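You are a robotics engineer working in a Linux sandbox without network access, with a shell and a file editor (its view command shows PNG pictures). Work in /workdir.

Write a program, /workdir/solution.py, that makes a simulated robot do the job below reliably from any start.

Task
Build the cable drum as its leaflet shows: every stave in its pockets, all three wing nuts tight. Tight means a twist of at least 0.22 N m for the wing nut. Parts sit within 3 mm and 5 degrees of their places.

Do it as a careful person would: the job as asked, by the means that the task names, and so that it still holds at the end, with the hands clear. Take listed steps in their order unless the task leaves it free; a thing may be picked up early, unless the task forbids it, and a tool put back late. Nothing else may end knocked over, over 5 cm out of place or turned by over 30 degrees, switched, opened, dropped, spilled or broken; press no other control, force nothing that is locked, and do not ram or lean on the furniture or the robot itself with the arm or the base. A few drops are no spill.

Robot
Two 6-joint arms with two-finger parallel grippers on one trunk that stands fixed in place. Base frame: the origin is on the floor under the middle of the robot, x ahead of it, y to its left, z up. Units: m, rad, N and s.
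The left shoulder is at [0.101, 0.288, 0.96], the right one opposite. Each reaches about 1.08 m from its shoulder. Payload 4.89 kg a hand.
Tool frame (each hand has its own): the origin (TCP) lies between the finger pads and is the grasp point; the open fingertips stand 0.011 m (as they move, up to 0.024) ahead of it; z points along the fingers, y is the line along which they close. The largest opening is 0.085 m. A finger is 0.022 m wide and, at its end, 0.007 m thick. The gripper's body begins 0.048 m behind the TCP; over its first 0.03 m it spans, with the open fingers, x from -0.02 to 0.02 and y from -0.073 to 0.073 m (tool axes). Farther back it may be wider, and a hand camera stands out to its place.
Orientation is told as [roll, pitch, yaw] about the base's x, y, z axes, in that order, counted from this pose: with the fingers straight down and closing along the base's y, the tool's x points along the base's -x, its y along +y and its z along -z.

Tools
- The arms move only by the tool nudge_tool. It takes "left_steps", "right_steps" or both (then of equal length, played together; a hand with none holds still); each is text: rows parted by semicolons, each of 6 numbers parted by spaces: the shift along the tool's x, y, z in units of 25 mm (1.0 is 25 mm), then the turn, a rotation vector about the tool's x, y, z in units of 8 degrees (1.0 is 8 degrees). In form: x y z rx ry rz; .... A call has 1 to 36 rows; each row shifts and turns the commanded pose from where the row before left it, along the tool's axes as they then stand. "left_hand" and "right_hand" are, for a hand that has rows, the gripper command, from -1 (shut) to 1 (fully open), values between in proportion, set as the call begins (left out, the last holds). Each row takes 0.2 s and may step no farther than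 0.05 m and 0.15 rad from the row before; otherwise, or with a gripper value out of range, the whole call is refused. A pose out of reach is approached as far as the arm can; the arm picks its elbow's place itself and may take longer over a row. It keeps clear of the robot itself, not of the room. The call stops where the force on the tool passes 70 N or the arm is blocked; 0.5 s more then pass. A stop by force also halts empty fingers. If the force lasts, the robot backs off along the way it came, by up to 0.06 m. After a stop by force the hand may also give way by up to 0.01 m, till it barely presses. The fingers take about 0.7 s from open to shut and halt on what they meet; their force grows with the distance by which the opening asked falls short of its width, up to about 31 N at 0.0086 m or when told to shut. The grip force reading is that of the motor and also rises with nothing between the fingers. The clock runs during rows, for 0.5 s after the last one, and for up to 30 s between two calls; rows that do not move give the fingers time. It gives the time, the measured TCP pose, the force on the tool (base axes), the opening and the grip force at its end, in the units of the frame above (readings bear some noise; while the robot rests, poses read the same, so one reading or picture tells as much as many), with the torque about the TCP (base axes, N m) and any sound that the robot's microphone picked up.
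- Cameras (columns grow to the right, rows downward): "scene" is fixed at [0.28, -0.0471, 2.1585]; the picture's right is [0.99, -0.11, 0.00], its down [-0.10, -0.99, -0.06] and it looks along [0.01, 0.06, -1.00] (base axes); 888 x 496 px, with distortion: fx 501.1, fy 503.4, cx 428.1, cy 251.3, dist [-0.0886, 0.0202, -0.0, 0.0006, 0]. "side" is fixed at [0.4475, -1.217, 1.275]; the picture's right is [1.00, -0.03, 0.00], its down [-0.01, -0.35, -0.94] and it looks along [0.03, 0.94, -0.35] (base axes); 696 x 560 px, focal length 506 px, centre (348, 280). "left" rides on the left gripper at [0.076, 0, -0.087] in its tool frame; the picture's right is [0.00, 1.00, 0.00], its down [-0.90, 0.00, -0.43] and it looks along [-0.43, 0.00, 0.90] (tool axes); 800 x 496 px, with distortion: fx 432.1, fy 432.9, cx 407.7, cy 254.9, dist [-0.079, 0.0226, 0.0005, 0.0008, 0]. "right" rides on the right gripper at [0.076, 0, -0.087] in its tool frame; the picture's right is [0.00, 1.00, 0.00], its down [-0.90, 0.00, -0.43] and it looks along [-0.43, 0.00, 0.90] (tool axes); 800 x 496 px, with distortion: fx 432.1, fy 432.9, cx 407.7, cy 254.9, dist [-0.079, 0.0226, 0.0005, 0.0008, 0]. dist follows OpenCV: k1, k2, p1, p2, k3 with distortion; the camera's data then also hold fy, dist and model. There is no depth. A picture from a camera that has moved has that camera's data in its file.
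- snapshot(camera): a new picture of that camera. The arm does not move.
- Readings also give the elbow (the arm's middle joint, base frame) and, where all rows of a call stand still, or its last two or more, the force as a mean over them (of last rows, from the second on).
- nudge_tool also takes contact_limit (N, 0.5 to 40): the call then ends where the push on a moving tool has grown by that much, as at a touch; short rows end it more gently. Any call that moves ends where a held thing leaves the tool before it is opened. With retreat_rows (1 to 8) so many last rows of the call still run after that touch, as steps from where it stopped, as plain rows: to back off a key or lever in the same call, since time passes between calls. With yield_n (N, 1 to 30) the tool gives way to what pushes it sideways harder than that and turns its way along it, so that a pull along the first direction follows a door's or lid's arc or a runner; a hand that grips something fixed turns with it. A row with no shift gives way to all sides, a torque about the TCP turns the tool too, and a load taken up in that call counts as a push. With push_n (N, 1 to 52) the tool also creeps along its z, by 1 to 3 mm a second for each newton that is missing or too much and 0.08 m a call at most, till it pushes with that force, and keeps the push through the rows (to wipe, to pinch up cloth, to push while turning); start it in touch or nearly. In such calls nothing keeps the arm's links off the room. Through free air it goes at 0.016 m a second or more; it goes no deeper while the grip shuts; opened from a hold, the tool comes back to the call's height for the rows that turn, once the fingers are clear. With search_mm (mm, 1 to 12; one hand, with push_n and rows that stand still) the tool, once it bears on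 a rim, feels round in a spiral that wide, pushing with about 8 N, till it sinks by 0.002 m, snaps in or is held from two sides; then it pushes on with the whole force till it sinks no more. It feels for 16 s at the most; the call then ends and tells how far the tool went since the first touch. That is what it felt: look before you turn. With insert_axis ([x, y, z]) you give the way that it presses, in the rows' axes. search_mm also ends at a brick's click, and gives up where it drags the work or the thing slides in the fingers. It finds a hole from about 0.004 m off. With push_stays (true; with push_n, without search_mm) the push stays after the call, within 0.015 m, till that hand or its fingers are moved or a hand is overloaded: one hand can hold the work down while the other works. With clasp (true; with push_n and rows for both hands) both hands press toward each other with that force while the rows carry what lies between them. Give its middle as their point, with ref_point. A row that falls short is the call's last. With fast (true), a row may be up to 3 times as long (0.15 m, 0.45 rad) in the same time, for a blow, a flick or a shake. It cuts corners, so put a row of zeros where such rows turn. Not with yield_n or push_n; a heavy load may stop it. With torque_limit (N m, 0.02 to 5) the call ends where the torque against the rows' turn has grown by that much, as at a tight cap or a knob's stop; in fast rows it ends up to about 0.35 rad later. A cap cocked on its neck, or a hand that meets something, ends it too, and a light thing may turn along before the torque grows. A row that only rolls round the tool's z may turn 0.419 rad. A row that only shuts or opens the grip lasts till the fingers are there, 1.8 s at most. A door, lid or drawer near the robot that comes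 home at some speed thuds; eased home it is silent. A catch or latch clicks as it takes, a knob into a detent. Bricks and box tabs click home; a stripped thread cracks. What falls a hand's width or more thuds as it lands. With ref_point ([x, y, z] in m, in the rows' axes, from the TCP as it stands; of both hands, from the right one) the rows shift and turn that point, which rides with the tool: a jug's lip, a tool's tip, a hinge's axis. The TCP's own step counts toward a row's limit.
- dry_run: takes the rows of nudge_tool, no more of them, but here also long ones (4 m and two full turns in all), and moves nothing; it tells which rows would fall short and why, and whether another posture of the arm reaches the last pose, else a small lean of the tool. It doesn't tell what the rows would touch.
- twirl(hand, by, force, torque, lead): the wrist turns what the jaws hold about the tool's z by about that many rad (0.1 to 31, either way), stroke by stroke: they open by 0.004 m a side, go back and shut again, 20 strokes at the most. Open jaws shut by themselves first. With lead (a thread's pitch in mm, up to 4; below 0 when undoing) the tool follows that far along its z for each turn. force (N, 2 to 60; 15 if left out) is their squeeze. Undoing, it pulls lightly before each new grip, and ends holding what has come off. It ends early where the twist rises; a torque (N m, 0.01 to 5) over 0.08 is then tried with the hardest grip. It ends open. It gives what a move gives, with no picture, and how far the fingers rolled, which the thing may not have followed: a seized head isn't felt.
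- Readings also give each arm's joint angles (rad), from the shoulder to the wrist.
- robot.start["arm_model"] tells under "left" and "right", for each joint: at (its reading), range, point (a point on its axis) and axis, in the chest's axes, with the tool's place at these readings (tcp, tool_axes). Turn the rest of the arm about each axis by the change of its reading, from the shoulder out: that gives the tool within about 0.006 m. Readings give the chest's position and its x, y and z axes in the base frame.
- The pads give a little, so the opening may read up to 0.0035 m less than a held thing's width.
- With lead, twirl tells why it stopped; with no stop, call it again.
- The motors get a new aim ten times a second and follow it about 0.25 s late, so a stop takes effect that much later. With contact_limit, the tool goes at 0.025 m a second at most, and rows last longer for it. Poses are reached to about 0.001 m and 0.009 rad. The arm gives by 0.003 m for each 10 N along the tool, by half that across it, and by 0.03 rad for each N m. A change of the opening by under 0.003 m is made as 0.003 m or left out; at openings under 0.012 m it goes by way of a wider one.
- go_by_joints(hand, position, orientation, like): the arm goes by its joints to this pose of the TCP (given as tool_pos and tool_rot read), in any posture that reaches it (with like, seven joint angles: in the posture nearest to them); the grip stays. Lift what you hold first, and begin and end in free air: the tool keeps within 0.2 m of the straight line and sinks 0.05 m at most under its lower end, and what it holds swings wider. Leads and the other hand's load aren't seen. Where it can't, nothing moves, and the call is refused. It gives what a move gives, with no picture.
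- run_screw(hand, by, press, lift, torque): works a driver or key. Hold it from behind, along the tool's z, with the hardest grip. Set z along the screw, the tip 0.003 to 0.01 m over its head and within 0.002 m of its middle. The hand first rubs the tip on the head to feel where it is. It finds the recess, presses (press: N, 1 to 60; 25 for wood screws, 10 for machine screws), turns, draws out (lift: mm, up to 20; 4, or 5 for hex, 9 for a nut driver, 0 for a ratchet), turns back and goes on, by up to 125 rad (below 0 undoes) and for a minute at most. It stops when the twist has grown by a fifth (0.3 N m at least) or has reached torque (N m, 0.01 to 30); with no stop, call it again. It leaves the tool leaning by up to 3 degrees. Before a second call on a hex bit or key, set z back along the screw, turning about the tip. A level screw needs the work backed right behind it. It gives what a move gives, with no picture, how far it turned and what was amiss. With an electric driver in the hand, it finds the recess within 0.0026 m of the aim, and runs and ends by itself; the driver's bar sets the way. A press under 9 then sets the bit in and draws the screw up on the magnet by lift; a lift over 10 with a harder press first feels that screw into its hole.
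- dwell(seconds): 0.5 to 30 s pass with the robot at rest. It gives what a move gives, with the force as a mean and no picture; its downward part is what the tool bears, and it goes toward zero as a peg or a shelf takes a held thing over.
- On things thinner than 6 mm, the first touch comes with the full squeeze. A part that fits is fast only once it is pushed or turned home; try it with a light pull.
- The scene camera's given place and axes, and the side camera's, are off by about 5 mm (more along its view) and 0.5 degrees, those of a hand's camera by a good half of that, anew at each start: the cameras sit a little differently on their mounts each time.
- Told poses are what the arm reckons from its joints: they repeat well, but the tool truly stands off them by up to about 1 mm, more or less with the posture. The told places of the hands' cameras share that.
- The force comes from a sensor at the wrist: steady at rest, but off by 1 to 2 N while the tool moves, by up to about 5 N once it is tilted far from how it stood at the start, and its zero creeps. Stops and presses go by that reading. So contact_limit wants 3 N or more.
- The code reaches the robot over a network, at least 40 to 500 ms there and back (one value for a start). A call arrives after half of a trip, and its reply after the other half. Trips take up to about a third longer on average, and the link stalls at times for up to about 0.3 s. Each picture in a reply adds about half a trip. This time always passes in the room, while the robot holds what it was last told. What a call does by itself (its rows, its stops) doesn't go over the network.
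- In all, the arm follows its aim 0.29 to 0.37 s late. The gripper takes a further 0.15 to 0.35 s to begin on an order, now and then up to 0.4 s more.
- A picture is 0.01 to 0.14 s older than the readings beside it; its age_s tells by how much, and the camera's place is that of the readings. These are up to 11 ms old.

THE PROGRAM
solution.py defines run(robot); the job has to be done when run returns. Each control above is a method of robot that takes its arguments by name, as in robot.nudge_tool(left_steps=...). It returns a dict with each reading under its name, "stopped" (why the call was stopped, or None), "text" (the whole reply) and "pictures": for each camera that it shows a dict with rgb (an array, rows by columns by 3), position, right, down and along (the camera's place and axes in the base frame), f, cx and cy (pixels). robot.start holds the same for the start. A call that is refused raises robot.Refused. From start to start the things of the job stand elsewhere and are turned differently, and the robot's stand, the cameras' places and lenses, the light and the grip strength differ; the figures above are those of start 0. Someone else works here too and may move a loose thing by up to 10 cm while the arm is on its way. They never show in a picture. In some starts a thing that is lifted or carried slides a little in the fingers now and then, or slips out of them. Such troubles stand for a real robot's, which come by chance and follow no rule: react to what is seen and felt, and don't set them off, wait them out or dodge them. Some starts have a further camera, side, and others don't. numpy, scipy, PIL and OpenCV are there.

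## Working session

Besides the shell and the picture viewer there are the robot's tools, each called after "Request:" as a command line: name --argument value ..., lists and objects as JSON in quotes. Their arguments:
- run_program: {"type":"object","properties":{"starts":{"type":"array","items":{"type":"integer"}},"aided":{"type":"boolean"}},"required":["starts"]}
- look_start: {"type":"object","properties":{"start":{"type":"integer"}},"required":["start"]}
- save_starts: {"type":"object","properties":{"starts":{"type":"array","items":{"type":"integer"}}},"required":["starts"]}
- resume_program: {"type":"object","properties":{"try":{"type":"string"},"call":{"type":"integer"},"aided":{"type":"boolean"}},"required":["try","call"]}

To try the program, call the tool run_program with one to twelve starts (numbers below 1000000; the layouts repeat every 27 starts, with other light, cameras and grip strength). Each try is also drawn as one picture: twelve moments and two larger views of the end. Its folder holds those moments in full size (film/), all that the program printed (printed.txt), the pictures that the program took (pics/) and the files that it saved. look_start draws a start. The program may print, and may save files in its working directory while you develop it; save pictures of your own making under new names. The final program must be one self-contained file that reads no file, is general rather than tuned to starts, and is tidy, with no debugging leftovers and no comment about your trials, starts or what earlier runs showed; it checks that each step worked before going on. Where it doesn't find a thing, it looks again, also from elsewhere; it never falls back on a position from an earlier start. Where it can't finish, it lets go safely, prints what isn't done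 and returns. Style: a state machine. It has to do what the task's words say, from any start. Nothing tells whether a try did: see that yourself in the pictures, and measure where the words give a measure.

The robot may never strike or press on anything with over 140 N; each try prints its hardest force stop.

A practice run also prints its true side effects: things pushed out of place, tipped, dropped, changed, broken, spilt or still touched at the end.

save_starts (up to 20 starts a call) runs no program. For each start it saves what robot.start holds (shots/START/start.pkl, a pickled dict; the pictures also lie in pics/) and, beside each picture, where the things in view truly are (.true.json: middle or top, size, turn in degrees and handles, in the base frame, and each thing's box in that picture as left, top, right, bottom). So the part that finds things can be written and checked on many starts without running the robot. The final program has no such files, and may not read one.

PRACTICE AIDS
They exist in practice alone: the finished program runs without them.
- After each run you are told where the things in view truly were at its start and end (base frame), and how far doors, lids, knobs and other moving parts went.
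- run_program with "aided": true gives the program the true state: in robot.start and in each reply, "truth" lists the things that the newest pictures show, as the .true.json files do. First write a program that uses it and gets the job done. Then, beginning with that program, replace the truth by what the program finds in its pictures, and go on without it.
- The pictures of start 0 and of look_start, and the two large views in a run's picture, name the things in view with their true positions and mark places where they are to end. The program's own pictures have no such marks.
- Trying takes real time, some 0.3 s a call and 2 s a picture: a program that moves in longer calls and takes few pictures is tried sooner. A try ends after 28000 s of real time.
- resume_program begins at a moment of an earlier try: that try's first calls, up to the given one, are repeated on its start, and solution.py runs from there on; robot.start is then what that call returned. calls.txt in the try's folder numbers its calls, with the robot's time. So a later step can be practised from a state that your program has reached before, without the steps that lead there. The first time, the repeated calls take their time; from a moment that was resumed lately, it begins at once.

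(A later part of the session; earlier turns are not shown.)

```bash
cd /workdir; cat > /tmp/summ.py <<'E'
import json,pickle,glob,collections
for s in list(range(29))+[54]:
    th={}
    for c in ['scene','left','right','side']:
        try: t=json.load(open(f'shots/{s}/pics/000_{c}.true.json'))['things']
        except Exception as e: continue
        for x in t: th[(x['name'],tuple(x['centre']))]=x
    d=pickle.load(open(f'shots/{s}/start.pkl','rb'))
    print('== start',s,list(d['pictures'].keys()),d['left_tool_pos'],d['right_tool_pos'],d['chest position'],d['pictures']['scene']['position'], d['pictures']['scene']['f'],d['pictures']['left']['f'])
    st=[x for x in th.values() if x['name']=='drum stave']
    for x in sorted(th.values(),key=lambda x:x['name']):
        if x['name']!='drum stave': print('  ',x['name'],x['centre'],x['size'],x['yaw'],x['tilt'],x['foot_top_z'])
    print('   staves',len(st),st[0]['size'],[(x['centre'][:2]) for x in (st[0],st[-1])],st[0]['yaw'],st[0]['foot_top_z'])
E
python3 /tmp/summ.py
```

```text
== start 0 ['scene', 'right', 'left', 'side'] [0.5314, 0.4278, 1.0568] [0.5386, -0.1556, 1.0489] [-0.0, -0.0001, 0.96] [ 0.28   -0.0471  2.1585] 501.1 432.1
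   bolted drum flange [0.794, -0.058, 0.806] [0.25, 0.25, 0.132] 12.0 0 [0.74, 0.872]
   bushed drum flange [0.81, -0.355, 0.783] [0.25, 0.25, 0.031] -90.0 0 [0.768, 0.799]
   thick washer [0.706, 0.179, 0.744] [0.028, 0.028, 0.008] -144.0 0 [0.74, 0.748]
   thick washer [0.762, 0.193, 0.744] [0.028, 0.028, 0.008] 95.0 0 [0.74, 0.748]
   thick washer [1.008, 0.323, 0.744] [0.028, 0.028, 0.008] -87.0 0 [0.74, 0.748]
   wing nut [0.756, 0.272, 0.748] [0.038, 0.016, 0.021] -17.0 90 [0.74, 0.756]
   wing nut [0.708, 0.351, 0.748] [0.038, 0.016, 0.021] -126.0 90 [0.74, 0.756]
   staves 9 [0.046, 0.012, 0.1] [[0.82, 0.163], [0.93, 0.307]] -90.0 [0.746, 0.846]
== start 1 ['scene', 'right', 'left', 'side'] [0.5339, 0.2859, 1.0392] [0.5537, -0.0864, 1.0259] [-0.0001, 0.0002, 0.9601] [ 0.4971 -0.3502  2.0794] 425.7 432.1
   bolted drum flange [0.789, -0.087, 0.806] [0.25, 0.25, 0.132] -180.0 0 [0.74, 0.872]
   bushed drum flange [0.81, -0.355, 0.783] [0.25, 0.25, 0.031] -90.0 0 [0.768, 0.799]
   thick washer [0.677, 0.247, 0.744] [0.028, 0.028, 0.008] 46.0 0 [0.74, 0.748]
   thick washer [0.77, 0.229, 0.744] [0.028, 0.028, 0.008] 152.0 0 [0.74, 0.748]
   thick washer [0.914, 0.09, 0.744] [0.028, 0.028, 0.008] 109.0 0 [0.74, 0.748]
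   wing nut [0.625, -0.2, 0.748] [0.038, 0.016, 0.021] 97.0 90 [0.74, 0.756]
   wing nut [0.719, 0.103, 0.748] [0.038, 0.016, 0.021] 59.0 90 [0.74, 0.756]
   staves 9 [0.046, 0.012, 0.1] [[0.82, 0.163], [0.93, 0.307]] -90.0 [0.746, 0.846]
== start 2 ['scene', 'right', 'left', 'side'] [0.4577, 0.3801, 1.0517] [0.6012, -0.1559, 1.0834] [0.0001, -0.0001, 0.9601] [0.0029 0.0816 2.1521] 425.7 432.1
   bolted drum flange [0.792, -0.055, 0.806] [0.25, 0.25, 0.132] 74.0 0 [0.74, 0.872]
   bushed drum flange [0.81, -0.355, 0.783] [0.25, 0.25, 0.031] -90.0 0 [0.768, 0.799]
   thick washer [0.712, 0.193, 0.744] [0.028, 0.028, 0.008] 62.0 0 [0.74, 0.748]
   thick washer [1.066, 0.317, 0.744] [0.028, 0.028, 0.008] -16.0 0 [0.74, 0.748]
   thick washer [0.723, 0.31, 0.744] [0.028, 0.028, 0.008] 83.0 0 [0.74, 0.748]
   wing nut [0.701, 0.373, 0.748] [0.038, 0.016, 0.021] -25.0 90 [0.74, 0.756]
   wing nut [0.617, 0.301, 0.748] [0.038, 0.016, 0.021] -180.0 90 [0.74, 0.756]
   staves 9 [0.046, 0.012, 0.1] [[0.82, 0.163], [0.93, 0.307]] -90.0 [0.746, 0.846]
== start 3 ['scene', 'right', 'left', 'side'] [0.5983, 0.2873, 1.0838] [0.5654, -0.218, 1.0498] [-0.0001, 0.0002, 0.96] [0.3987 0.1702 2.1684] 412.7 432.1
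   bolted drum flange [0.858, -0.061, 0.806] [0.25, 0.25, 0.132] 96.0 0 [0.74, 0.872]
   bushed drum flange [0.81, -0.355, 0.783] [0.25, 0.25, 0.031] -90.0 0 [0.768, 0.799]
   thick washer [0.638, 0.218, 0.744] [0.028, 0.028, 0.008] 69.0 0 [0.74, 0.748]
   thick washer [0.646, -0.13, 0.744] [0.028, 0.028, 0.008] -47.0 0 [0.74, 0.748]
   thick washer [0.993, 0.174, 0.744] [0.028, 0.028, 0.008] 69.0 0 [0.74, 0.748]
   wing nut [0.722, 0.107, 0.748] [0.038, 0.016, 0.021] -172.0 90 [0.74, 0.756]
   wing nut [0.867, 0.117, 0.748] [0.038, 0.016, 0.021] -9.0 90 [0.74, 0.756]
   staves 9 [0.046, 0.012, 0.1] [[0.82, 0.163], [0.93, 0.307]] -90.0 [0.746, 0.846]
== start 4 ['scene', 'right', 'left', 'side'] [0.5695, 0.2957, 1.036] [0.5474, -0.1201, 1.0438] [0.0, 0.0, 0.96] [-0.0282 -0.1727  2.1243] 491.0 432.1
   bolted drum flange [0.845, -0.031, 0.806] [0.25, 0.25, 0.132] -104.0 0 [0.74, 0.872]
   bushed drum flange [0.81, -0.355, 0.783] [0.25, 0.25, 0.031] -90.0 0 [0.768, 0.799]
   thick washer [0.728, 0.194, 0.744] [0.028, 0.028, 0.008] 110.0 0 [0.74, 0.748]
   thick washer [0.639, -0.08, 0.744] [0.028, 0.028, 0.008] 151.0 0 [0.74, 0.748]
   thick washer [0.676, 0.259, 0.744] [0.028, 0.028, 0.008] -166.0 0 [0.74, 0.748]
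   wing nut [0.807, 0.426, 0.748] [0.038, 0.016, 0.021] 37.0 90 [0.74, 0.756]
   wing nut [0.635, 0.315, 0.748] [0.038, 0.016, 0.021] -168.0 90 [0.74, 0.756]
   staves 9 [0.046, 0.012, 0.1] [[0.82, 0.163], [0.93, 0.307]] -90.0 [0.746, 0.846]
== start 5 ['scene', 'right', 'left', 'side'] [0.5281, 0.3286, 1.0201] [0.5462, -0.1255, 1.0779] [0.0, 0.0, 0.96] [ 0.378  -0.1671  2.1602] 475.9 432.1
   bolted drum flange [0.784, -0.068, 0.806] [0.25, 0.25, 0.132] -84.0 0 [0.74, 0.872]
   bushed drum flange [0.81, -0.355, 0.783] [0.25, 0.25, 0.031] -90.0 0 [0.768, 0.799]
   thick washer [0.746, 0.225, 0.744] [0.028, 0.028, 0.008] 52.0 0 [0.74, 0.748]
   thick washer [0.763, 0.37, 0.744] [0.028, 0.028, 0.008] 114.0 0 [0.74, 0.748]
   thick washer [1.049, 0.148, 0.744] [0.028, 0.028, 0.008] -80.0 0 [0.74, 0.748]
   wing nut [0.791, 0.107, 0.748] [0.038, 0.016, 0.021] -166.0 90 [0.74, 0.756]
   wing nut [0.671, 0.203, 0.748] [0.038, 0.016, 0.021] 59.0 90 [0.74, 0.756]
   staves 9 [0.046, 0.012, 0.1] [[0.82, 0.163], [0.93, 0.307]] -90.0 [0.746, 0.846]
== start 6 ['scene', 'right', 'left', 'side'] [0.6692, 0.3509, 1.0361] [0.5456, -0.1291, 0.9941] [-0.0, 0.0001, 0.96] [0.3142 0.1861 2.1719] 470.3 432.1
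   bolted drum flange [0.882, -0.052, 0.806] [0.25, 0.25, 0.132] 179.0 0 [0.74, 0.872]
   bushed drum flange [0.81, -0.355, 0.783] [0.25, 0.25, 0.031] -90.0 0 [0.768, 0.799]
   thick washer [0.679, 0.022, 0.744] [0.028, 0.028, 0.008] 145.0 0 [0.74, 0.748]
   thick washer [0.689, 0.124, 0.744] [0.028, 0.028, 0.008] 180.0 0 [0.74, 0.748]
   thick washer [0.678, 0.178, 0.744] [0.028, 0.028, 0.008] -105.0 0 [0.74, 0.748]
   wing nut [0.751, 0.119, 0.748] [0.038, 0.016, 0.021] -64.0 90 [0.74, 0.756]
   wing nut [0.695, -0.057, 0.748] [0.038, 0.016, 0.021] 164.0 90 [0.74, 0.756]
   staves 9 [0.046, 0.012, 0.1] [[0.82, 0.163], [0.93, 0.307]] -90.0 [0.746, 0.846]
== start 7 ['scene', 'right', 'left', 'side'] [0.5654, 0.3355, 1.0184] [0.5498, -0.1084, 1.0707] [0.0001, -0.0002, 0.9601] [ 0.0313 -0.3438  2.111 ] 491.3 432.1
   bolted drum flange [0.831, -0.072, 0.806] [0.25, 0.25, 0.132] -85.0 0 [0.74, 0.872]
   bushed drum flange [0.81, -0.355, 0.783] [0.25, 0.25, 0.031] -90.0 0 [0.768, 0.799]
   thick washer [1.089, 0.265, 0.744] [0.028, 0.028, 0.008] 110.0 0 [0.74, 0.748]
   thick washer [0.706, 0.348, 0.744] [0.028, 0.028, 0.008] -156.0 0 [0.74, 0.748]
   thick washer [0.682, 0.256, 0.744] [0.028, 0.028, 0.008] 19.0 0 [0.74, 0.748]
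   wing nut [0.617, 0.201, 0.748] [0.038, 0.016, 0.021] -31.0 90 [0.74, 0.756]
   wing nut [0.731, 0.175, 0.748] [0.038, 0.016, 0.021] -45.0 90 [0.74, 0.756]
   staves 9 [0.046, 0.012, 0.1] [[0.82, 0.163], [0.93, 0.307]] -90.0 [0.746, 0.846]
== start 8 ['scene', 'right', 'left', 'side'] [0.6779, 0.4327, 1.0831] [0.5542, -0.0833, 1.0694] [-0.0001, -0.0001, 0.9599] [ 0.1744 -0.218   2.1535] 491.3 432.1
   bolted drum flange [0.846, -0.067, 0.806] [0.25, 0.25, 0.132] -101.0 0 [0.74, 0.872]
   bushed drum flange [0.81, -0.355, 0.783] [0.25, 0.25, 0.031] -90.0 0 [0.768, 0.799]
   thick washer [0.656, -0.186, 0.744] [0.028, 0.028, 0.008] 106.0 0 [0.74, 0.748]
   thick washer [0.667, 0.12, 0.744] [0.028, 0.028, 0.008] 124.0 0 [0.74, 0.748]
   thick washer [1.053, 0.295, 0.744] [0.028, 0.028, 0.008] 11.0 0 [0.74, 0.748]
   wing nut [0.737, 0.143, 0.748] [0.038, 0.016, 0.021] -105.0 90 [0.74, 0.756]
   wing nut [0.705, 0.349, 0.748] [0.038, 0.016, 0.021] -20.0 90 [0.74, 0.756]
   staves 9 [0.046, 0.012, 0.1] [[0.82, 0.163], [0.93, 0.307]] -90.0 [0.746, 0.846]
== start 9 ['scene', 'right', 'left', 'side'] [0.4982, 0.4044, 1.0452] [0.5552, -0.0743, 1.0851] [0.0001, 0.0001, 0.96] [ 0.3316 -0.1424  2.1468] 465.6 432.1
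   bolted drum flange [0.748, -0.08, 0.806] [0.25, 0.25, 0.132] 86.0 0 [0.74, 0.872]
   bushed drum flange [0.81, -0.355, 0.783] [0.25, 0.25, 0.031] -90.0 0 [0.768, 0.799]
   thick washer [0.662, 0.112, 0.744] [0.028, 0.028, 0.008] 120.0 0 [0.74, 0.748]
   thick washer [0.769, 0.412, 0.744] [0.028, 0.028, 0.008] 56.0 0 [0.74, 0.748]
   thick washer [0.998, 0.198, 0.744] [0.028, 0.028, 0.008] -59.0 0 [0.74, 0.748]
   wing nut [0.711, 0.424, 0.748] [0.038, 0.016, 0.021] -40.0 90 [0.74, 0.756]
   wing nut [0.745, 0.21, 0.748] [0.038, 0.016, 0.021] -119.0 90 [0.74, 0.756]
   staves 9 [0.046, 0.012, 0.1] [[0.82, 0.163], [0.93, 0.307]] -90.0 [0.746, 0.846]
== start 10 ['scene', 'right', 'left', 'side'] [0.5531, 0.3338, 1.0433] [0.5349, -0.1669, 1.0348] [0.0, 0.0001, 0.96] [0.3631 0.1808 2.165 ] 441.4 432.1
   bolted drum flange [0.786, -0.047, 0.806] [0.25, 0.25, 0.132] 102.0 0 [0.74, 0.872]
   bushed drum flange [0.81, -0.355, 0.783] [0.25, 0.25, 0.031] -90.0 0 [0.768, 0.799]
   thick washer [0.777, 0.406, 0.744] [0.028, 0.028, 0.008] 126.0 0 [0.74, 0.748]
   thick washer [0.968, 0.041, 0.744] [0.028, 0.028, 0.008] -166.0 0 [0.74, 0.748]
   thick washer [0.98, 0.2, 0.744] [0.028, 0.028, 0.008] 102.0 0 [0.74, 0.748]
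   wing nut [0.643, 0.195, 0.748] [0.038, 0.016, 0.021] 16.0 90 [0.74, 0.756]
   wing nut [0.72, 0.341, 0.748] [0.038, 0.016, 0.021] -179.0 90 [0.74, 0.756]
   staves 9 [0.046, 0.012, 0.1] [[0.82, 0.163], [0.93, 0.307]] -90.0 [0.746, 0.846]
== start 11 ['scene', 'right', 'left', 'side'] [0.5859, 0.4435, 1.0676] [0.6693, -0.0896, 0.986] [0.0002, -0.0001, 0.9601] [ 0.3176 -0.1427  2.1337] 455.5 432.1
   bolted drum flange [0.852, 0.019, 0.806] [0.25, 0.25, 0.132] -87.0 0 [0.74, 0.872]
   bushed drum flange [0.81, -0.255, 0.783] [0.25, 0.25, 0.031] -90.0 0 [0.768, 0.799]
   thick washer [0.732, 0.224, 0.744] [0.028, 0.028, 0.008] -173.0 0 [0.74, 0.748]
   thick washer [0.678, 0.263, 0.744] [0.028, 0.028, 0.008] 144.0 0 [0.74, 0.748]
   thick washer [0.752, 0.4, 0.744] [0.028, 0.028, 0.008] -10.0 0 [0.74, 0.748]
   wing nut [0.762, 0.522, 0.748] [0.038, 0.016, 0.021] 73.0 90 [0.74, 0.756]
   wing nut [0.677, 0.424, 0.748] [0.038, 0.016, 0.021] 115.0 90 [0.74, 0.756]
   staves 9 [0.046, 0.012, 0.1] [[0.82, 0.263], [0.93, 0.407]] -90.0 [0.746, 0.846]
== start 12 ['scene', 'right', 'left', 'side'] [0.4731, 0.3722, 1.0277] [0.5577, -0.0574, 1.0477] [-0.0, -0.0001, 0.96] [0.2352 0.0337 2.1719] 490.5 432.1
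   bolted drum flange [0.817, 0.035, 0.806] [0.25, 0.25, 0.132] 179.0 0 [0.74, 0.872]
   bushed drum flange [0.81, -0.255, 0.783] [0.25, 0.25, 0.031] -90.0 0 [0.768, 0.799]
   thick washer [0.735, 0.335, 0.744] [0.028, 0.028, 0.008] 144.0 0 [0.74, 0.748]
   thick washer [0.685, 0.297, 0.744] [0.028, 0.028, 0.008] -3.0 0 [0.74, 0.748]
   thick washer [0.689, 0.455, 0.744] [0.028, 0.028, 0.008] -10.0 0 [0.74, 0.748]
   wing nut [0.717, 0.212, 0.748] [0.038, 0.016, 0.021] -75.0 90 [0.74, 0.756]
   wing nut [0.967, 0.229, 0.748] [0.038, 0.016, 0.021] 155.0 90 [0.74, 0.756]
   staves 9 [0.046, 0.012, 0.1] [[0.82, 0.263], [0.93, 0.407]] -90.0 [0.746, 0.846]
== start 13 ['scene', 'right', 'left', 'side'] [0.5869, 0.4126, 1.0698] [0.5311, -0.1798, 1.0861] [-0.0001, 0.0001, 0.9601] [0.4219 0.3695 2.1368] 432.8 432.1
   bolted drum flange [0.836, -0.073, 0.806] [0.25, 0.25, 0.132] 89.0 0 [0.74, 0.872]
   bushed drum flange [0.81, -0.355, 0.783] [0.25, 0.25, 0.031] -90.0 0 [0.768, 0.799]
   thick washer [1.009, 0.118, 0.744] [0.028, 0.028, 0.008] -4.0 0 [0.74, 0.748]
   thick washer [0.72, 0.239, 0.744] [0.028, 0.028, 0.008] -45.0 0 [0.74, 0.748]
   thick washer [0.997, 0.233, 0.744] [0.028, 0.028, 0.008] -22.0 0 [0.74, 0.748]
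   wing nut [0.635, 0.326, 0.748] [0.038, 0.016, 0.021] -108.0 90 [0.74, 0.756]
   wing nut [0.653, 0.133, 0.748] [0.038, 0.016, 0.021] 166.0 90 [0.74, 0.756]
   staves 9 [0.046, 0.012, 0.1] [[0.82, 0.163], [0.93, 0.307]] -90.0 [0.746, 0.846]
== start 14 ['scene', 'right', 'left', 'side'] [0.4913, 0.3865, 0.9913] [0.5753, -0.1535, 1.019] [-0.0001, 0.0, 0.96] [0.0582 0.0206 2.157 ] 497.2 432.1
   bolted drum flange [0.831, -0.04, 0.806] [0.25, 0.25, 0.132] -177.0 0 [0.74, 0.872]
   bushed drum flange [0.81, -0.355, 0.783] [0.25, 0.25, 0.031] -90.0 0 [0.768, 0.799]
   thick washer [0.632, -0.073, 0.744] [0.028, 0.028, 0.008] 99.0 0 [0.74, 0.748]
   thick washer [0.68, 0.154, 0.744] [0.028, 0.028, 0.008] 74.0 0 [0.74, 0.748]
   thick washer [0.779, 0.143, 0.744] [0.028, 0.028, 0.008] 69.0 0 [0.74, 0.748]
   wing nut [0.644, -0.003, 0.748] [0.038, 0.016, 0.021] 54.0 90 [0.74, 0.756]
   wing nut [0.623, 0.244, 0.748] [0.038, 0.016, 0.021] -136.0 90 [0.74, 0.756]
   staves 9 [0.046, 0.012, 0.1] [[0.82, 0.163], [0.93, 0.307]] -90.0 [0.746, 0.846]
== start 15 ['scene', 'right', 'left', 'side'] [0.4994, 0.3222, 1.0675] [0.6439, -0.0812, 1.0114] [0.0, -0.0002, 0.9601] [ 0.9134 -0.8909  1.4967] 491.9 432.1
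   bolted drum flange [0.825, -0.065, 0.806] [0.25, 0.25, 0.132] -88.0 0 [0.74, 0.872]
   bushed drum flange [0.81, -0.355, 0.783] [0.25, 0.25, 0.031] -90.0 0 [0.768, 0.799]
   thick washer [0.663, -0.152, 0.744] [0.028, 0.028, 0.008] -176.0 0 [0.74, 0.748]
   thick washer [0.77, 0.386, 0.744] [0.028, 0.028, 0.008] -122.0 0 [0.74, 0.748]
   thick washer [0.704, 0.433, 0.744] [0.028, 0.028, 0.008] 52.0 0 [0.74, 0.748]
   wing nut [0.9, 0.1, 0.748] [0.038, 0.016, 0.021] 81.0 90 [0.74, 0.756]
   wing nut [0.713, 0.19, 0.748] [0.038, 0.016, 0.021] 50.0 90 [0.74, 0.756]
   staves 9 [0.046, 0.012, 0.1] [[0.82, 0.163], [0.93, 0.307]] -90.0 [0.746, 0.846]
== start 16 ['scene', 'right', 'left', 'side'] [0.6296, 0.4439, 1.0795] [0.5532, -0.0919, 0.9813] [-0.0, 0.0, 0.96] [ 0.427  -0.4346  2.0775] 524.1 432.1
   bolted drum flange [0.882, -0.025, 0.806] [0.25, 0.25, 0.132] -5.0 0 [0.74, 0.872]
   bushed drum flange [0.81, -0.355, 0.783] [0.25, 0.25, 0.031] -90.0 0 [0.768, 0.799]
   thick washer [0.702, -0.024, 0.744] [0.028, 0.028, 0.008] -105.0 0 [0.74, 0.748]
   thick washer [0.692, -0.097, 0.744] [0.028, 0.028, 0.008] -30.0 0 [0.74, 0.748]
   thick washer [0.807, 0.407, 0.744] [0.028, 0.028, 0.008] -179.0 0 [0.74, 0.748]
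   wing nut [0.691, 0.128, 0.748] [0.038, 0.016, 0.021] 148.0 90 [0.74, 0.756]
   wing nut [0.67, 0.243, 0.748] [0.038, 0.016, 0.021] 147.0 90 [0.74, 0.756]
   staves 9 [0.046, 0.012, 0.1] [[0.82, 0.163], [0.93, 0.307]] -90.0 [0.746, 0.846]
== start 17 ['scene', 'right', 'left', 'side'] [0.5653, 0.3841, 1.0426] [0.5412, -0.1442, 1.0574] [0.0002, -0.0, 0.96] [ 0.0667 -0.0171  2.1555] 491.0 432.1
   bolted drum flange [0.8, -0.023, 0.806] [0.25, 0.25, 0.132] -97.0 0 [0.74, 0.872]
   bushed drum flange [0.81, -0.355, 0.783] [0.25, 0.25, 0.031] -90.0 0 [0.768, 0.799]
   thick washer [0.691, 0.43, 0.744] [0.028, 0.028, 0.008] -96.0 0 [0.74, 0.748]
   thick washer [0.712, 0.273, 0.744] [0.028, 0.028, 0.008] -68.0 0 [0.74, 0.748]
   thick washer [0.729, 0.346, 0.744] [0.028, 0.028, 0.008] 20.0 0 [0.74, 0.748]
   wing nut [0.625, -0.046, 0.748] [0.038, 0.016, 0.021] 61.0 90 [0.74, 0.756]
   wing nut [0.872, 0.404, 0.748] [0.038, 0.016, 0.021] -23.0 90 [0.74, 0.756]
   staves 9 [0.046, 0.012, 0.1] [[0.82, 0.163], [0.93, 0.307]] -90.0 [0.746, 0.846]
== start 18 ['scene', 'right', 'left', 'side'] [0.6749, 0.4417, 1.089] [0.5461, -0.1269, 1.0462] [-0.0001, 0.0, 0.9599] [-0.0164 -0.0059  2.1456] 500.9 432.1
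   bolted drum flange [0.869, -0.046, 0.806] [0.25, 0.25, 0.132] 101.0 0 [0.74, 0.872]
   bushed drum flange [0.81, -0.355, 0.783] [0.25, 0.25, 0.031] -90.0 0 [0.768, 0.799]
   thick washer [0.685, 0.385, 0.744] [0.028, 0.028, 0.008] 157.0 0 [0.74, 0.748]
   thick washer [0.716, 0.207, 0.744] [0.028, 0.028, 0.008] -92.0 0 [0.74, 0.748]
   thick washer [0.675, 0.126, 0.744] [0.028, 0.028, 0.008] 143.0 0 [0.74, 0.748]
   wing nut [0.661, 0.205, 0.748] [0.038, 0.016, 0.021] -48.0 90 [0.74, 0.756]
   wing nut [0.648, 0.042, 0.748] [0.038, 0.016, 0.021] 151.0 90 [0.74, 0.756]
   staves 9 [0.046, 0.012, 0.1] [[0.82, 0.163], [0.93, 0.307]] -90.0 [0.746, 0.846]
== start 19 ['scene', 'right', 'left', 'side'] [0.573, 0.296, 1.0102] [0.5498, -0.1082, 1.0035] [0.0, 0.0001, 0.9601] [ 0.3407 -0.2085  2.1589] 435.8 432.1
   bolted drum flange [0.902, -0.066, 0.806] [0.25, 0.25, 0.132] 4.0 0 [0.74, 0.872]
   bushed drum flange [0.81, -0.355, 0.783] [0.25, 0.25, 0.031] -90.0 0 [0.768, 0.799]
   thick washer [0.699, 0.168, 0.744] [0.028, 0.028, 0.008] -71.0 0 [0.74, 0.748]
   thick washer [0.676, 0.017, 0.744] [0.028, 0.028, 0.008] 41.0 0 [0.74, 0.748]
   thick washer [1.013, 0.287, 0.744] [0.028, 0.028, 0.008] -176.0 0 [0.74, 0.748]
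   wing nut [0.673, 0.297, 0.748] [0.038, 0.016, 0.021] 52.0 90 [0.74, 0.756]
   wing nut [0.757, 0.381, 0.748] [0.038, 0.016, 0.021] 96.0 90 [0.74, 0.756]
   staves 9 [0.046, 0.012, 0.1] [[0.82, 0.163], [0.93, 0.307]] -90.0 [0.746, 0.846]
== start 20 ['scene', 'right', 'left', 'side'] [0.5994, 0.358, 1.0567] [0.5542, -0.0846, 0.987] [-0.0, 0.0001, 0.9598] [0.1804 0.0519 2.1825] 477.9 432.1
   bolted drum flange [0.879, -0.071, 0.806] [0.25, 0.25, 0.132] 176.0 0 [0.74, 0.872]
   bushed drum flange [0.81, -0.355, 0.783] [0.25, 0.25, 0.031] -90.0 0 [0.768, 0.799]
   thick washer [1.036, 0.167, 0.744] [0.028, 0.028, 0.008] -179.0 0 [0.74, 0.748]
   thick washer [1.045, 0.328, 0.744] [0.028, 0.028, 0.008] -76.0 0 [0.74, 0.748]
   thick washer [0.715, 0.412, 0.744] [0.028, 0.028, 0.008] 12.0 0 [0.74, 0.748]
   wing nut [0.67, 0.329, 0.748] [0.038, 0.016, 0.021] 52.0 90 [0.74, 0.756]
   wing nut [0.632, 0.395, 0.748] [0.038, 0.016, 0.021] -26.0 90 [0.74, 0.756]
   staves 9 [0.046, 0.012, 0.1] [[0.82, 0.163], [0.93, 0.307]] -90.0 [0.746, 0.846]
== start 21 ['scene', 'right', 'left', 'side'] [0.5426, 0.3502, 1.0449] [0.5361, -0.1628, 1.0806] [0.0001, -0.0001, 0.96] [0.2881 0.1878 2.1774] 490.1 432.1
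   bolted drum flange [0.849, -0.075, 0.806] [0.25, 0.25, 0.132] 95.0 0 [0.74, 0.872]
   bushed drum flange [0.81, -0.355, 0.783] [0.25, 0.25, 0.031] -90.0 0 [0.768, 0.799]
   thick washer [0.985, 0.117, 0.744] [0.028, 0.028, 0.008] 13.0 0 [0.74, 0.748]
   thick washer [0.707, 0.273, 0.744] [0.028, 0.028, 0.008] 82.0 0 [0.74, 0.748]
   thick washer [0.766, 0.221, 0.744] [0.028, 0.028, 0.008] -13.0 0 [0.74, 0.748]
   wing nut [0.684, 0.113, 0.748] [0.038, 0.016, 0.021] -48.0 90 [0.74, 0.756]
   wing nut [0.64, -0.039, 0.748] [0.038, 0.016, 0.021] 71.0 90 [0.74, 0.756]
   staves 9 [0.046, 0.012, 0.1] [[0.82, 0.163], [0.93, 0.307]] -90.0 [0.746, 0.846]
== start 22 ['scene', 'right', 'left', 'side'] [0.5196, 0.3214, 1.0624] [0.5299, -0.1836, 1.023] [0.0, -0.0, 0.9601] [ 0.2909 -0.1152  2.1748] 475.4 432.1
   bolted drum flange [0.883, -0.057, 0.806] [0.25, 0.25, 0.132] -86.0 0 [0.74, 0.872]
   bushed drum flange [0.81, -0.355, 0.783] [0.25, 0.25, 0.031] -90.0 0 [0.768, 0.799]
   thick washer [0.713, 0.091, 0.744] [0.028, 0.028, 0.008] 56.0 0 [0.74, 0.748]
   thick washer [0.68, 0.232, 0.744] [0.028, 0.028, 0.008] 126.0 0 [0.74, 0.748]
   thick washer [1.049, 0.244, 0.744] [0.028, 0.028, 0.008] -122.0 0 [0.74, 0.748]
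   wing nut [0.749, 0.155, 0.748] [0.038, 0.016, 0.021] -153.0 90 [0.74, 0.756]
   wing nut [0.641, 0.1, 0.748] [0.038, 0.016, 0.021] -11.0 90 [0.74, 0.756]
   staves 9 [0.046, 0.012, 0.1] [[0.82, 0.163], [0.93, 0.307]] -90.0 [0.746, 0.846]
== start 23 ['scene', 'right', 'left', 'side'] [0.5334, 0.2884, 1.0778] [0.6152, -0.176, 0.9832] [-0.0, -0.0, 0.9597] [ 0.0344 -0.2696  2.122 ] 496.4 432.1
   bolted drum flange [0.777, -0.063, 0.806] [0.25, 0.25, 0.132] -1.0 0 [0.74, 0.872]
   bushed drum flange [0.81, -0.355, 0.783] [0.25, 0.25, 0.031] -90.0 0 [0.768, 0.799]
   thick washer [0.944, 0.036, 0.744] [0.028, 0.028, 0.008] 62.0 0 [0.74, 0.748]
   thick washer [1.021, 0.003, 0.744] [0.028, 0.028, 0.008] -161.0 0 [0.74, 0.748]
   thick washer [0.767, 0.103, 0.744] [0.028, 0.028, 0.008] -58.0 0 [0.74, 0.748]
   wing nut [0.657, 0.216, 0.748] [0.038, 0.016, 0.021] -145.0 90 [0.74, 0.756]
   wing nut [0.691, 0.329, 0.748] [0.038, 0.016, 0.021] -107.0 90 [0.74, 0.756]
   staves 9 [0.046, 0.012, 0.1] [[0.82, 0.163], [0.93, 0.307]] -90.0 [0.746, 0.846]
== start 24 ['scene', 'right', 'left', 'side'] [0.6399, 0.4502, 1.0171] [0.5428, -0.1367, 1.0683] [0.0, -0.0, 0.9602] [-0.2264 -0.0414  2.0783] 530.1 432.1
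   bolted drum flange [0.865, -0.052, 0.806] [0.25, 0.25, 0.132] -84.0 0 [0.74, 0.872]
   bushed drum flange [0.81, -0.355, 0.783] [0.25, 0.25, 0.031] -90.0 0 [0.768, 0.799]
   thick washer [0.689, -0.032, 0.744] [0.028, 0.028, 0.008] -163.0 0 [0.74, 0.748]
   thick washer [0.7, 0.133, 0.744] [0.028, 0.028, 0.008] 42.0 0 [0.74, 0.748]
   thick washer [0.638, 0.348, 0.744] [0.028, 0.028, 0.008] -165.0 0 [0.74, 0.748]
   wing nut [0.64, 0.137, 0.748] [0.038, 0.016, 0.021] -63.0 90 [0.74, 0.756]
   wing nut [0.741, 0.408, 0.748] [0.038, 0.016, 0.021] -157.0 90 [0.74, 0.756]
   staves 9 [0.046, 0.012, 0.1] [[0.82, 0.163], [0.93, 0.307]] -90.0 [0.746, 0.846]
== start 25 ['scene', 'right', 'left', 'side'] [0.6293, 0.4254, 0.9857] [0.5447, -0.1308, 1.0612] [-0.0001, -0.0001, 0.9599] [0.0598 0.0437 2.1586] 458.2 432.1
   bolted drum flange [0.856, -0.054, 0.806] [0.25, 0.25, 0.132] -87.0 0 [0.74, 0.872]
   bushed drum flange [0.81, -0.355, 0.783] [0.25, 0.25, 0.031] -90.0 0 [0.768, 0.799]
   thick washer [0.657, -0.105, 0.744] [0.028, 0.028, 0.008] 54.0 0 [0.74, 0.748]
   thick washer [0.629, 0.087, 0.744] [0.028, 0.028, 0.008] -121.0 0 [0.74, 0.748]
   thick washer [0.69, 0.122, 0.744] [0.028, 0.028, 0.008] 10.0 0 [0.74, 0.748]
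   wing nut [0.749, 0.374, 0.748] [0.038, 0.016, 0.021] 149.0 90 [0.74, 0.756]
   wing nut [0.691, 0.02, 0.748] [0.038, 0.016, 0.021] 70.0 90 [0.74, 0.756]
   staves 9 [0.046, 0.012, 0.1] [[0.82, 0.163], [0.93, 0.307]] -90.0 [0.746, 0.846]
== start 26 ['scene', 'right', 'left', 'side'] [0.5255, 0.3063, 1.0488] [0.546, -0.1262, 1.0864] [0.0002, 0.0001, 0.9597] [ 0.2266 -0.1318  2.1794] 495.1 432.1
   bolted drum flange [0.871, -0.071, 0.806] [0.25, 0.25, 0.132] -96.0 0 [0.74, 0.872]
   bushed drum flange [0.81, -0.355, 0.783] [0.25, 0.25, 0.031] -90.0 0 [0.768, 0.799]
   thick washer [0.738, 0.122, 0.744] [0.028, 0.028, 0.008] -17.0 0 [0.74, 0.748]
   thick washer [1.068, 0.294, 0.744] [0.028, 0.028, 0.008] 121.0 0 [0.74, 0.748]
   thick washer [0.696, 0.179, 0.744] [0.028, 0.028, 0.008] 138.0 0 [0.74, 0.748]
   wing nut [0.96, 0.168, 0.748] [0.038, 0.016, 0.021] 75.0 90 [0.74, 0.756]
   wing nut [0.717, 0.259, 0.748] [0.038, 0.016, 0.021] -88.0 90 [0.74, 0.756]
   staves 9 [0.046, 0.012, 0.1] [[0.82, 0.163], [0.93, 0.307]] -90.0 [0.746, 0.846]
== start 27 ['scene', 'right', 'left', 'side'] [0.6122, 0.3427, 1.0139] [0.6076, -0.1734, 0.9884] [-0.0, -0.0001, 0.96] [ 3.3010e-01 -1.5000e-03  2.1594e+00] 409.6 432.1
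   bolted drum flange [0.794, -0.058, 0.806] [0.25, 0.25, 0.132] 12.0 0 [0.74, 0.872]
   bushed drum flange [0.81, -0.355, 0.783] [0.25, 0.25, 0.031] -90.0 0 [0.768, 0.799]
   thick washer [0.706, 0.179, 0.744] [0.028, 0.028, 0.008] -144.0 0 [0.74, 0.748]
   thick washer [0.762, 0.193, 0.744] [0.028, 0.028, 0.008] 95.0 0 [0.74, 0.748]
   thick washer [1.008, 0.323, 0.744] [0.028, 0.028, 0.008] -87.0 0 [0.74, 0.748]
   wing nut [0.756, 0.272, 0.748] [0.038, 0.016, 0.021] -17.0 90 [0.74, 0.756]
   wing nut [0.708, 0.351, 0.748] [0.038, 0.016, 0.021] -126.0 90 [0.74, 0.756]
   staves 9 [0.046, 0.012, 0.1] [[0.82, 0.163], [0.93, 0.307]] -90.0 [0.746, 0.846]
== start 28 ['scene', 'right', 'left', 'side'] [0.5209, 0.3783, 0.9966] [0.5501, -0.1083, 1.069] [0.0001, -0.0, 0.9598] [ 0.476  -0.4264  2.0567] 440.0 432.1
   bolted drum flange [0.789, -0.087, 0.806] [0.25, 0.25, 0.132] -180.0 0 [0.74, 0.872]
   bushed drum flange [0.81, -0.355, 0.783] [0.25, 0.25, 0.031] -90.0 0 [0.768, 0.799]
   thick washer [0.677, 0.247, 0.744] [0.028, 0.028, 0.008] 46.0 0 [0.74, 0.748]
   thick washer [0.77, 0.229, 0.744] [0.028, 0.028, 0.008] 152.0 0 [0.74, 0.748]
   thick washer [0.914, 0.09, 0.744] [0.028, 0.028, 0.008] 109.0 0 [0.74, 0.748]
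   wing nut [0.625, -0.2, 0.748] [0.038, 0.016, 0.021] 97.0 90 [0.74, 0.756]
   wing nut [0.719, 0.103, 0.748] [0.038, 0.016, 0.021] 59.0 90 [0.74, 0.756]
   staves 9 [0.046, 0.012, 0.1] [[0.82, 0.163], [0.93, 0.307]] -90.0 [0.746, 0.846]
== start 54 ['scene', 'right', 'left', 'side'] [0.5217, 0.3913, 0.9862] [0.6376, -0.1565, 1.043] [-0.0001, 0.0001, 0.9599] [0.2985 0.5412 2.075 ] 494.0 432.1
   bolted drum flange [0.794, -0.058, 0.806] [0.25, 0.25, 0.132] 12.0 0 [0.74, 0.872]
   bushed drum flange [0.81, -0.355, 0.783] [0.25, 0.25, 0.031] -90.0 0 [0.768, 0.799]
   thick washer [0.706, 0.179, 0.744] [0.028, 0.028, 0.008] -144.0 0 [0.74, 0.748]
   thick washer [0.762, 0.193, 0.744] [0.028, 0.028, 0.008] 95.0 0 [0.74, 0.748]
   thick washer [1.008, 0.323, 0.744] [0.028, 0.028, 0.008] -87.0 0 [0.74, 0.748]
   wing nut [0.756, 0.272, 0.748] [0.038, 0.016, 0.021] -17.0 90 [0.74, 0.756]
   wing nut [0.708, 0.351, 0.748] [0.038, 0.016, 0.021] -126.0 90 [0.74, 0.756]
   staves 9 [0.046, 0.012, 0.1] [[0.82, 0.163], [0.93, 0.307]] -90.0 [0.746, 0.846]
```

```bash
cd /workdir; mkdir -p v; python3 -c "
import cv2,numpy as np
for k in range(3):
  ims=[cv2.imread(f'shots/{s}/pics/000_scene.png') for s in range(9*k,9*k+9)]
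  ims=[cv2.resize(i,(666,372)) for i in ims]
  cv2.imwrite(f'v/scenes{k}.png',np.vstack([np.hstack(ims[3*r:3*r+3]) for r in range(3)]))
"
```

```text
(no output)
```

View /workdir/v/scenes0.png

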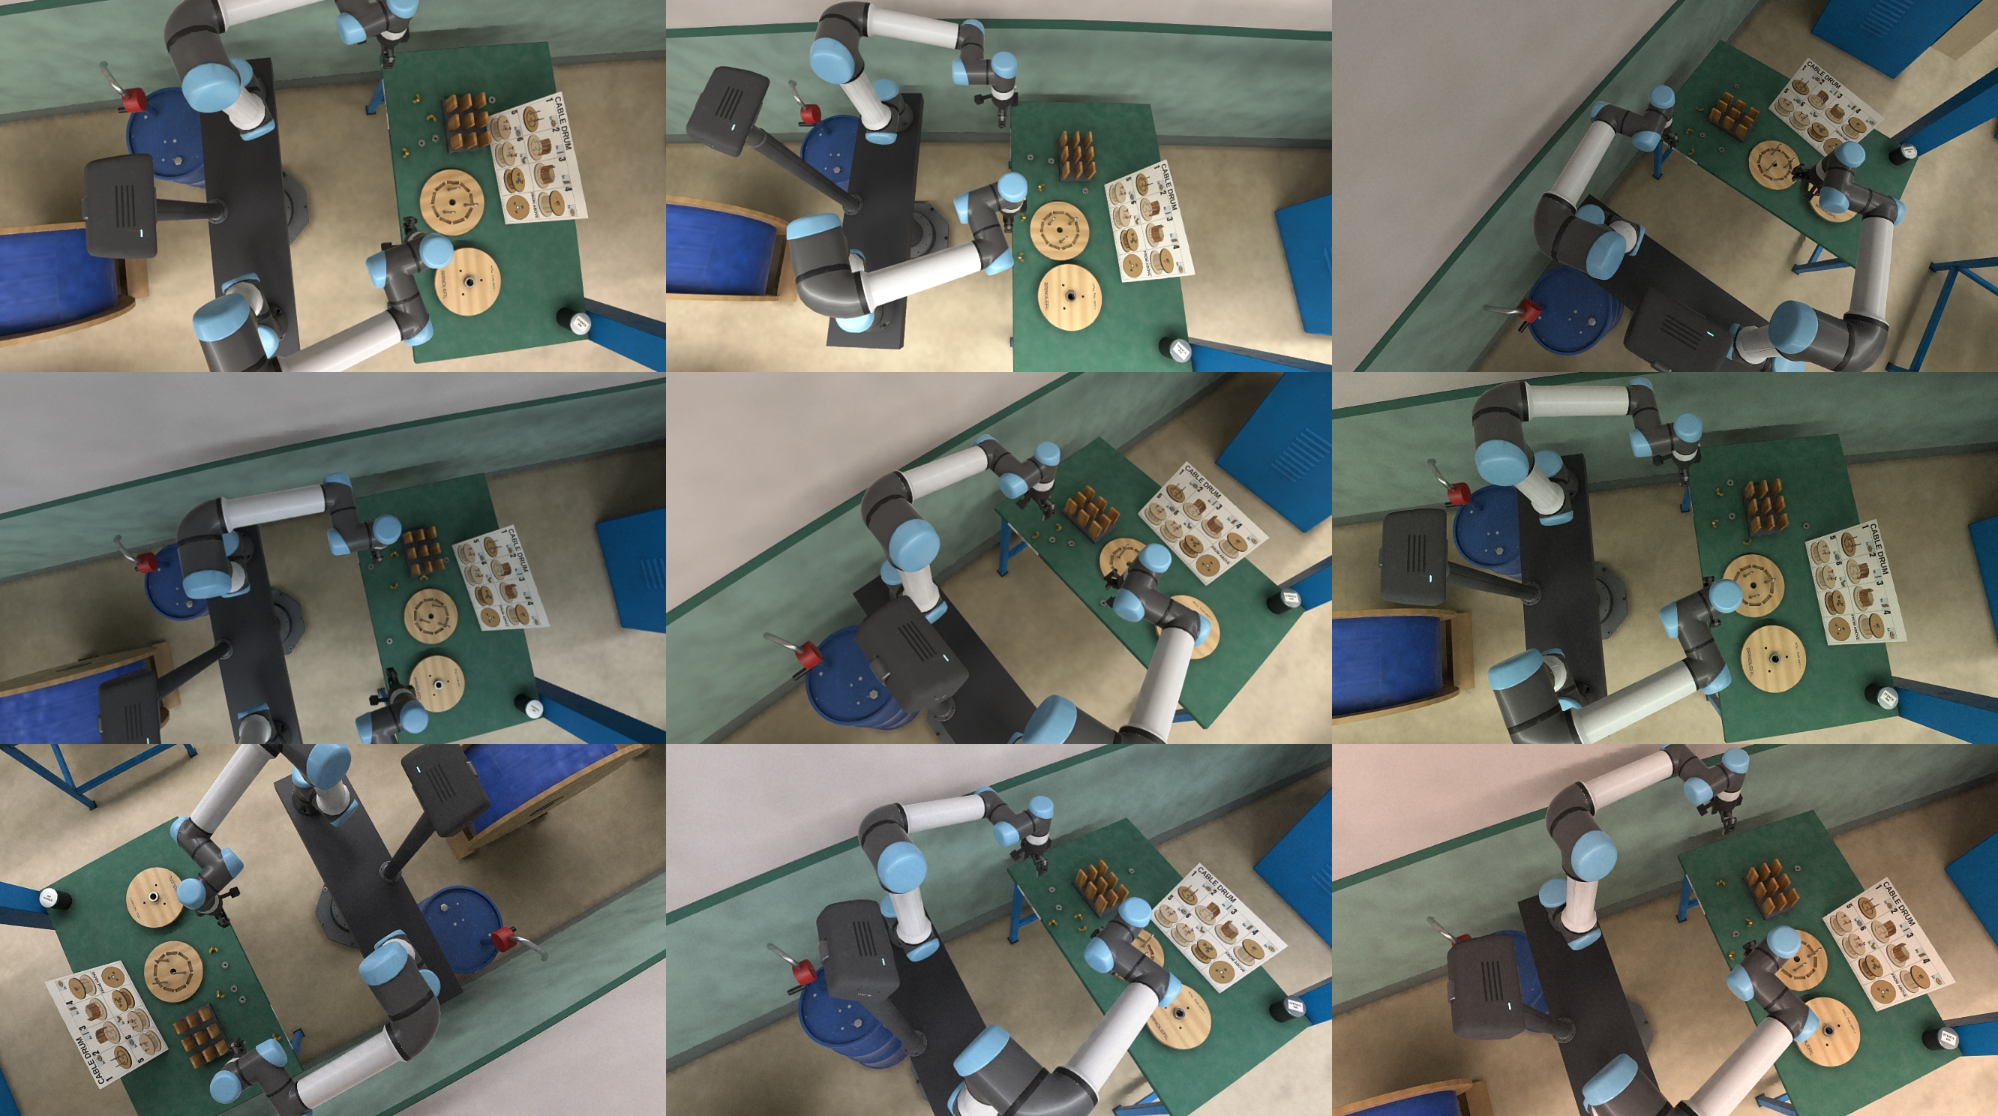

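View /workdir/v/scenes1.png

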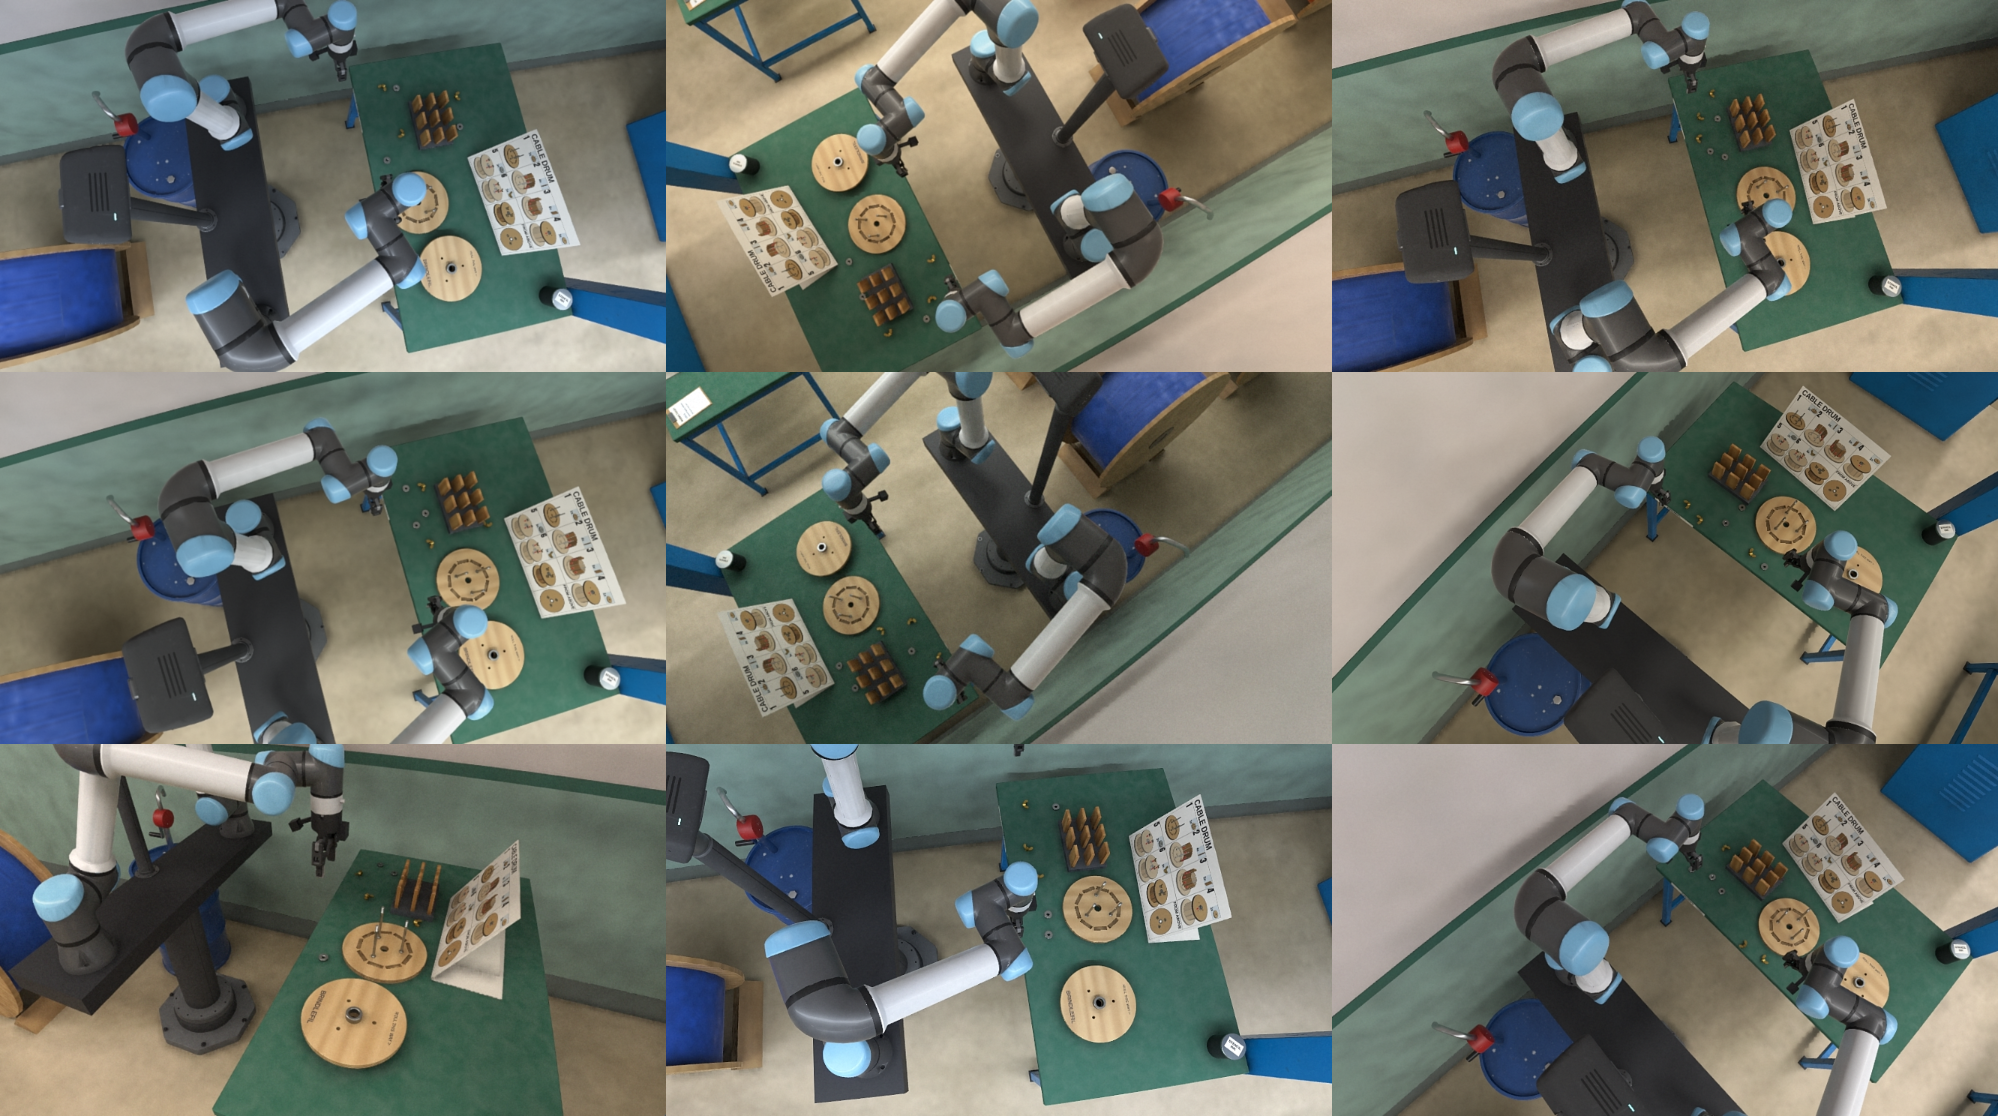

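```bash
cd /workdir; mkdir -p dev; cat > dev/base.py <<'E'
import numpy as np, cv2, pickle
from scipy.spatial.transform import Rotation as Rot
DOWN=np.diag([-1.,1,-1])
def rpyR(r): return Rot.from_euler('xyz',r).as_matrix()@DOWN
def ori(yaw=0,pitch=0,roll=0): return rpyR([roll,pitch,yaw])
class Bot:
    def __init__(s,robot): s.r=robot; s.last=robot.start; s.n=0
    def pose(s,h): return np.array(s.last[h+'_tool_pos']), rpyR(s.last[h+'_tool_rot'])
    def rows(s,p0,R0,p1,R1,step=0.04,turn=0.13):
        rv=Rot.from_matrix(R0.T@R1).as_rotvec()
        n=int(max(1,np.ceil(np.linalg.norm(p1-p0)/step),np.ceil(np.linalg.norm(rv)/turn)))
        out=[];R=R0;dR=Rot.from_rotvec(rv/n).as_matrix()
        for i in range(n):
            out.append(np.r_[R.T@(p1-p0)/n/0.025,rv/n/np.radians(8)]);R=R@dR
        return out
    def txt(s,rows): return ';'.join(' '.join('%.5f'%v for v in r) for r in rows)
    def move(s,h,p,R,grip=None,step=0.04,still=0,**kw):
        p0,R0=s.pose(h)
        rows=s.rows(p0,R0,np.array(p,float),R,step)+[np.zeros(6)]*still
        while rows:
            a={h+'_steps':s.txt(rows[:36])};rows=rows[36:]
            if grip is not None:a[h+'_hand']=grip
            s.last=s.r.nudge_tool(**a,**kw)
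        print(h,'->',np.round(p,4),'got',s.last[h+'_tool_pos'],s.last[h+'_tool_rot'],'F',s.last[h+'_contact_force'],'w',s.last[h+'_width'],s.last['stopped'],list(s.last.get('pictures',{})), 't',s.last['clock'])
        return s.last
    def snap(s,cam,name=None):
        r=s.r.snapshot(camera=cam)
        p=r['pictures'][cam]
        if name:
            pickle.dump({'pic':p,'truth':r.get('truth'),'read':{k:v for k,v in r.items() if k not in('pictures',)}},open(name+'.pkl','wb'))
            cv2.imwrite(name+'.png',p['rgb'][:,:,::-1])
        return p
    def look(s,h,target,dist,tilt,yaw=0,grip=None):
        R=ori(yaw,-(tilt-np.radians(25.5)))
        along=R@np.array([-0.43,0,0.9025])
        p=np.array(target)-along*dist-R@np.array([0.076,0,-0.087])
        return s.move(h,p,R,grip=grip)
E
cat dev/base.py > solution.py; cat >> solution.py <<'E'
def run(robot):
    b=Bot(robot)
    print(robot.start.get('truth'))
    print([m for m in dir(robot) if not m.startswith('_')])
    b.move('right',[0.6,-0.4,1.1],ori())
    print(b.last['text'])
    b.look('left',[1.12,0.03,0.82],0.36,np.radians(50),0)
    b.snap('left','leaf0')
    print(b.last['text'])
    b.look('left',[1.12,0.10,0.82],0.25,np.radians(45),0)
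    b.snap('left','leaf1')
    b.look('left',[1.12,-0.05,0.82],0.25,np.radians(45),0)
    b.snap('left','leaf2')
    b.look('left',[1.05,-0.05,0.77],0.25,np.radians(40),0)
    b.snap('left','leaf3')
    b.look('left',[1.05,0.10,0.77],0.25,np.radians(40),0)
    b.snap('left','leaf4')
    b.look('left',[0.875,0.235,0.8],0.3,np.radians(20),0)
    b.snap('left','rack')
    b.look('left',[0.80,-0.058,0.76],0.3,np.radians(10),0)
    b.snap('left','fl0')
    b.look('left',[0.75,0.25,0.74],0.2,np.radians(10),0)
    b.snap('left','nuts')
    b.look('right',[0.83,-0.355,0.78],0.3,np.radians(10),0)
    b.snap('right','fl1')
    b.look('right',[0.81,-0.355,0.76],0.3,np.radians(80),0)
    b.snap('right','fl1side')
E
```

```text
(no output)
```

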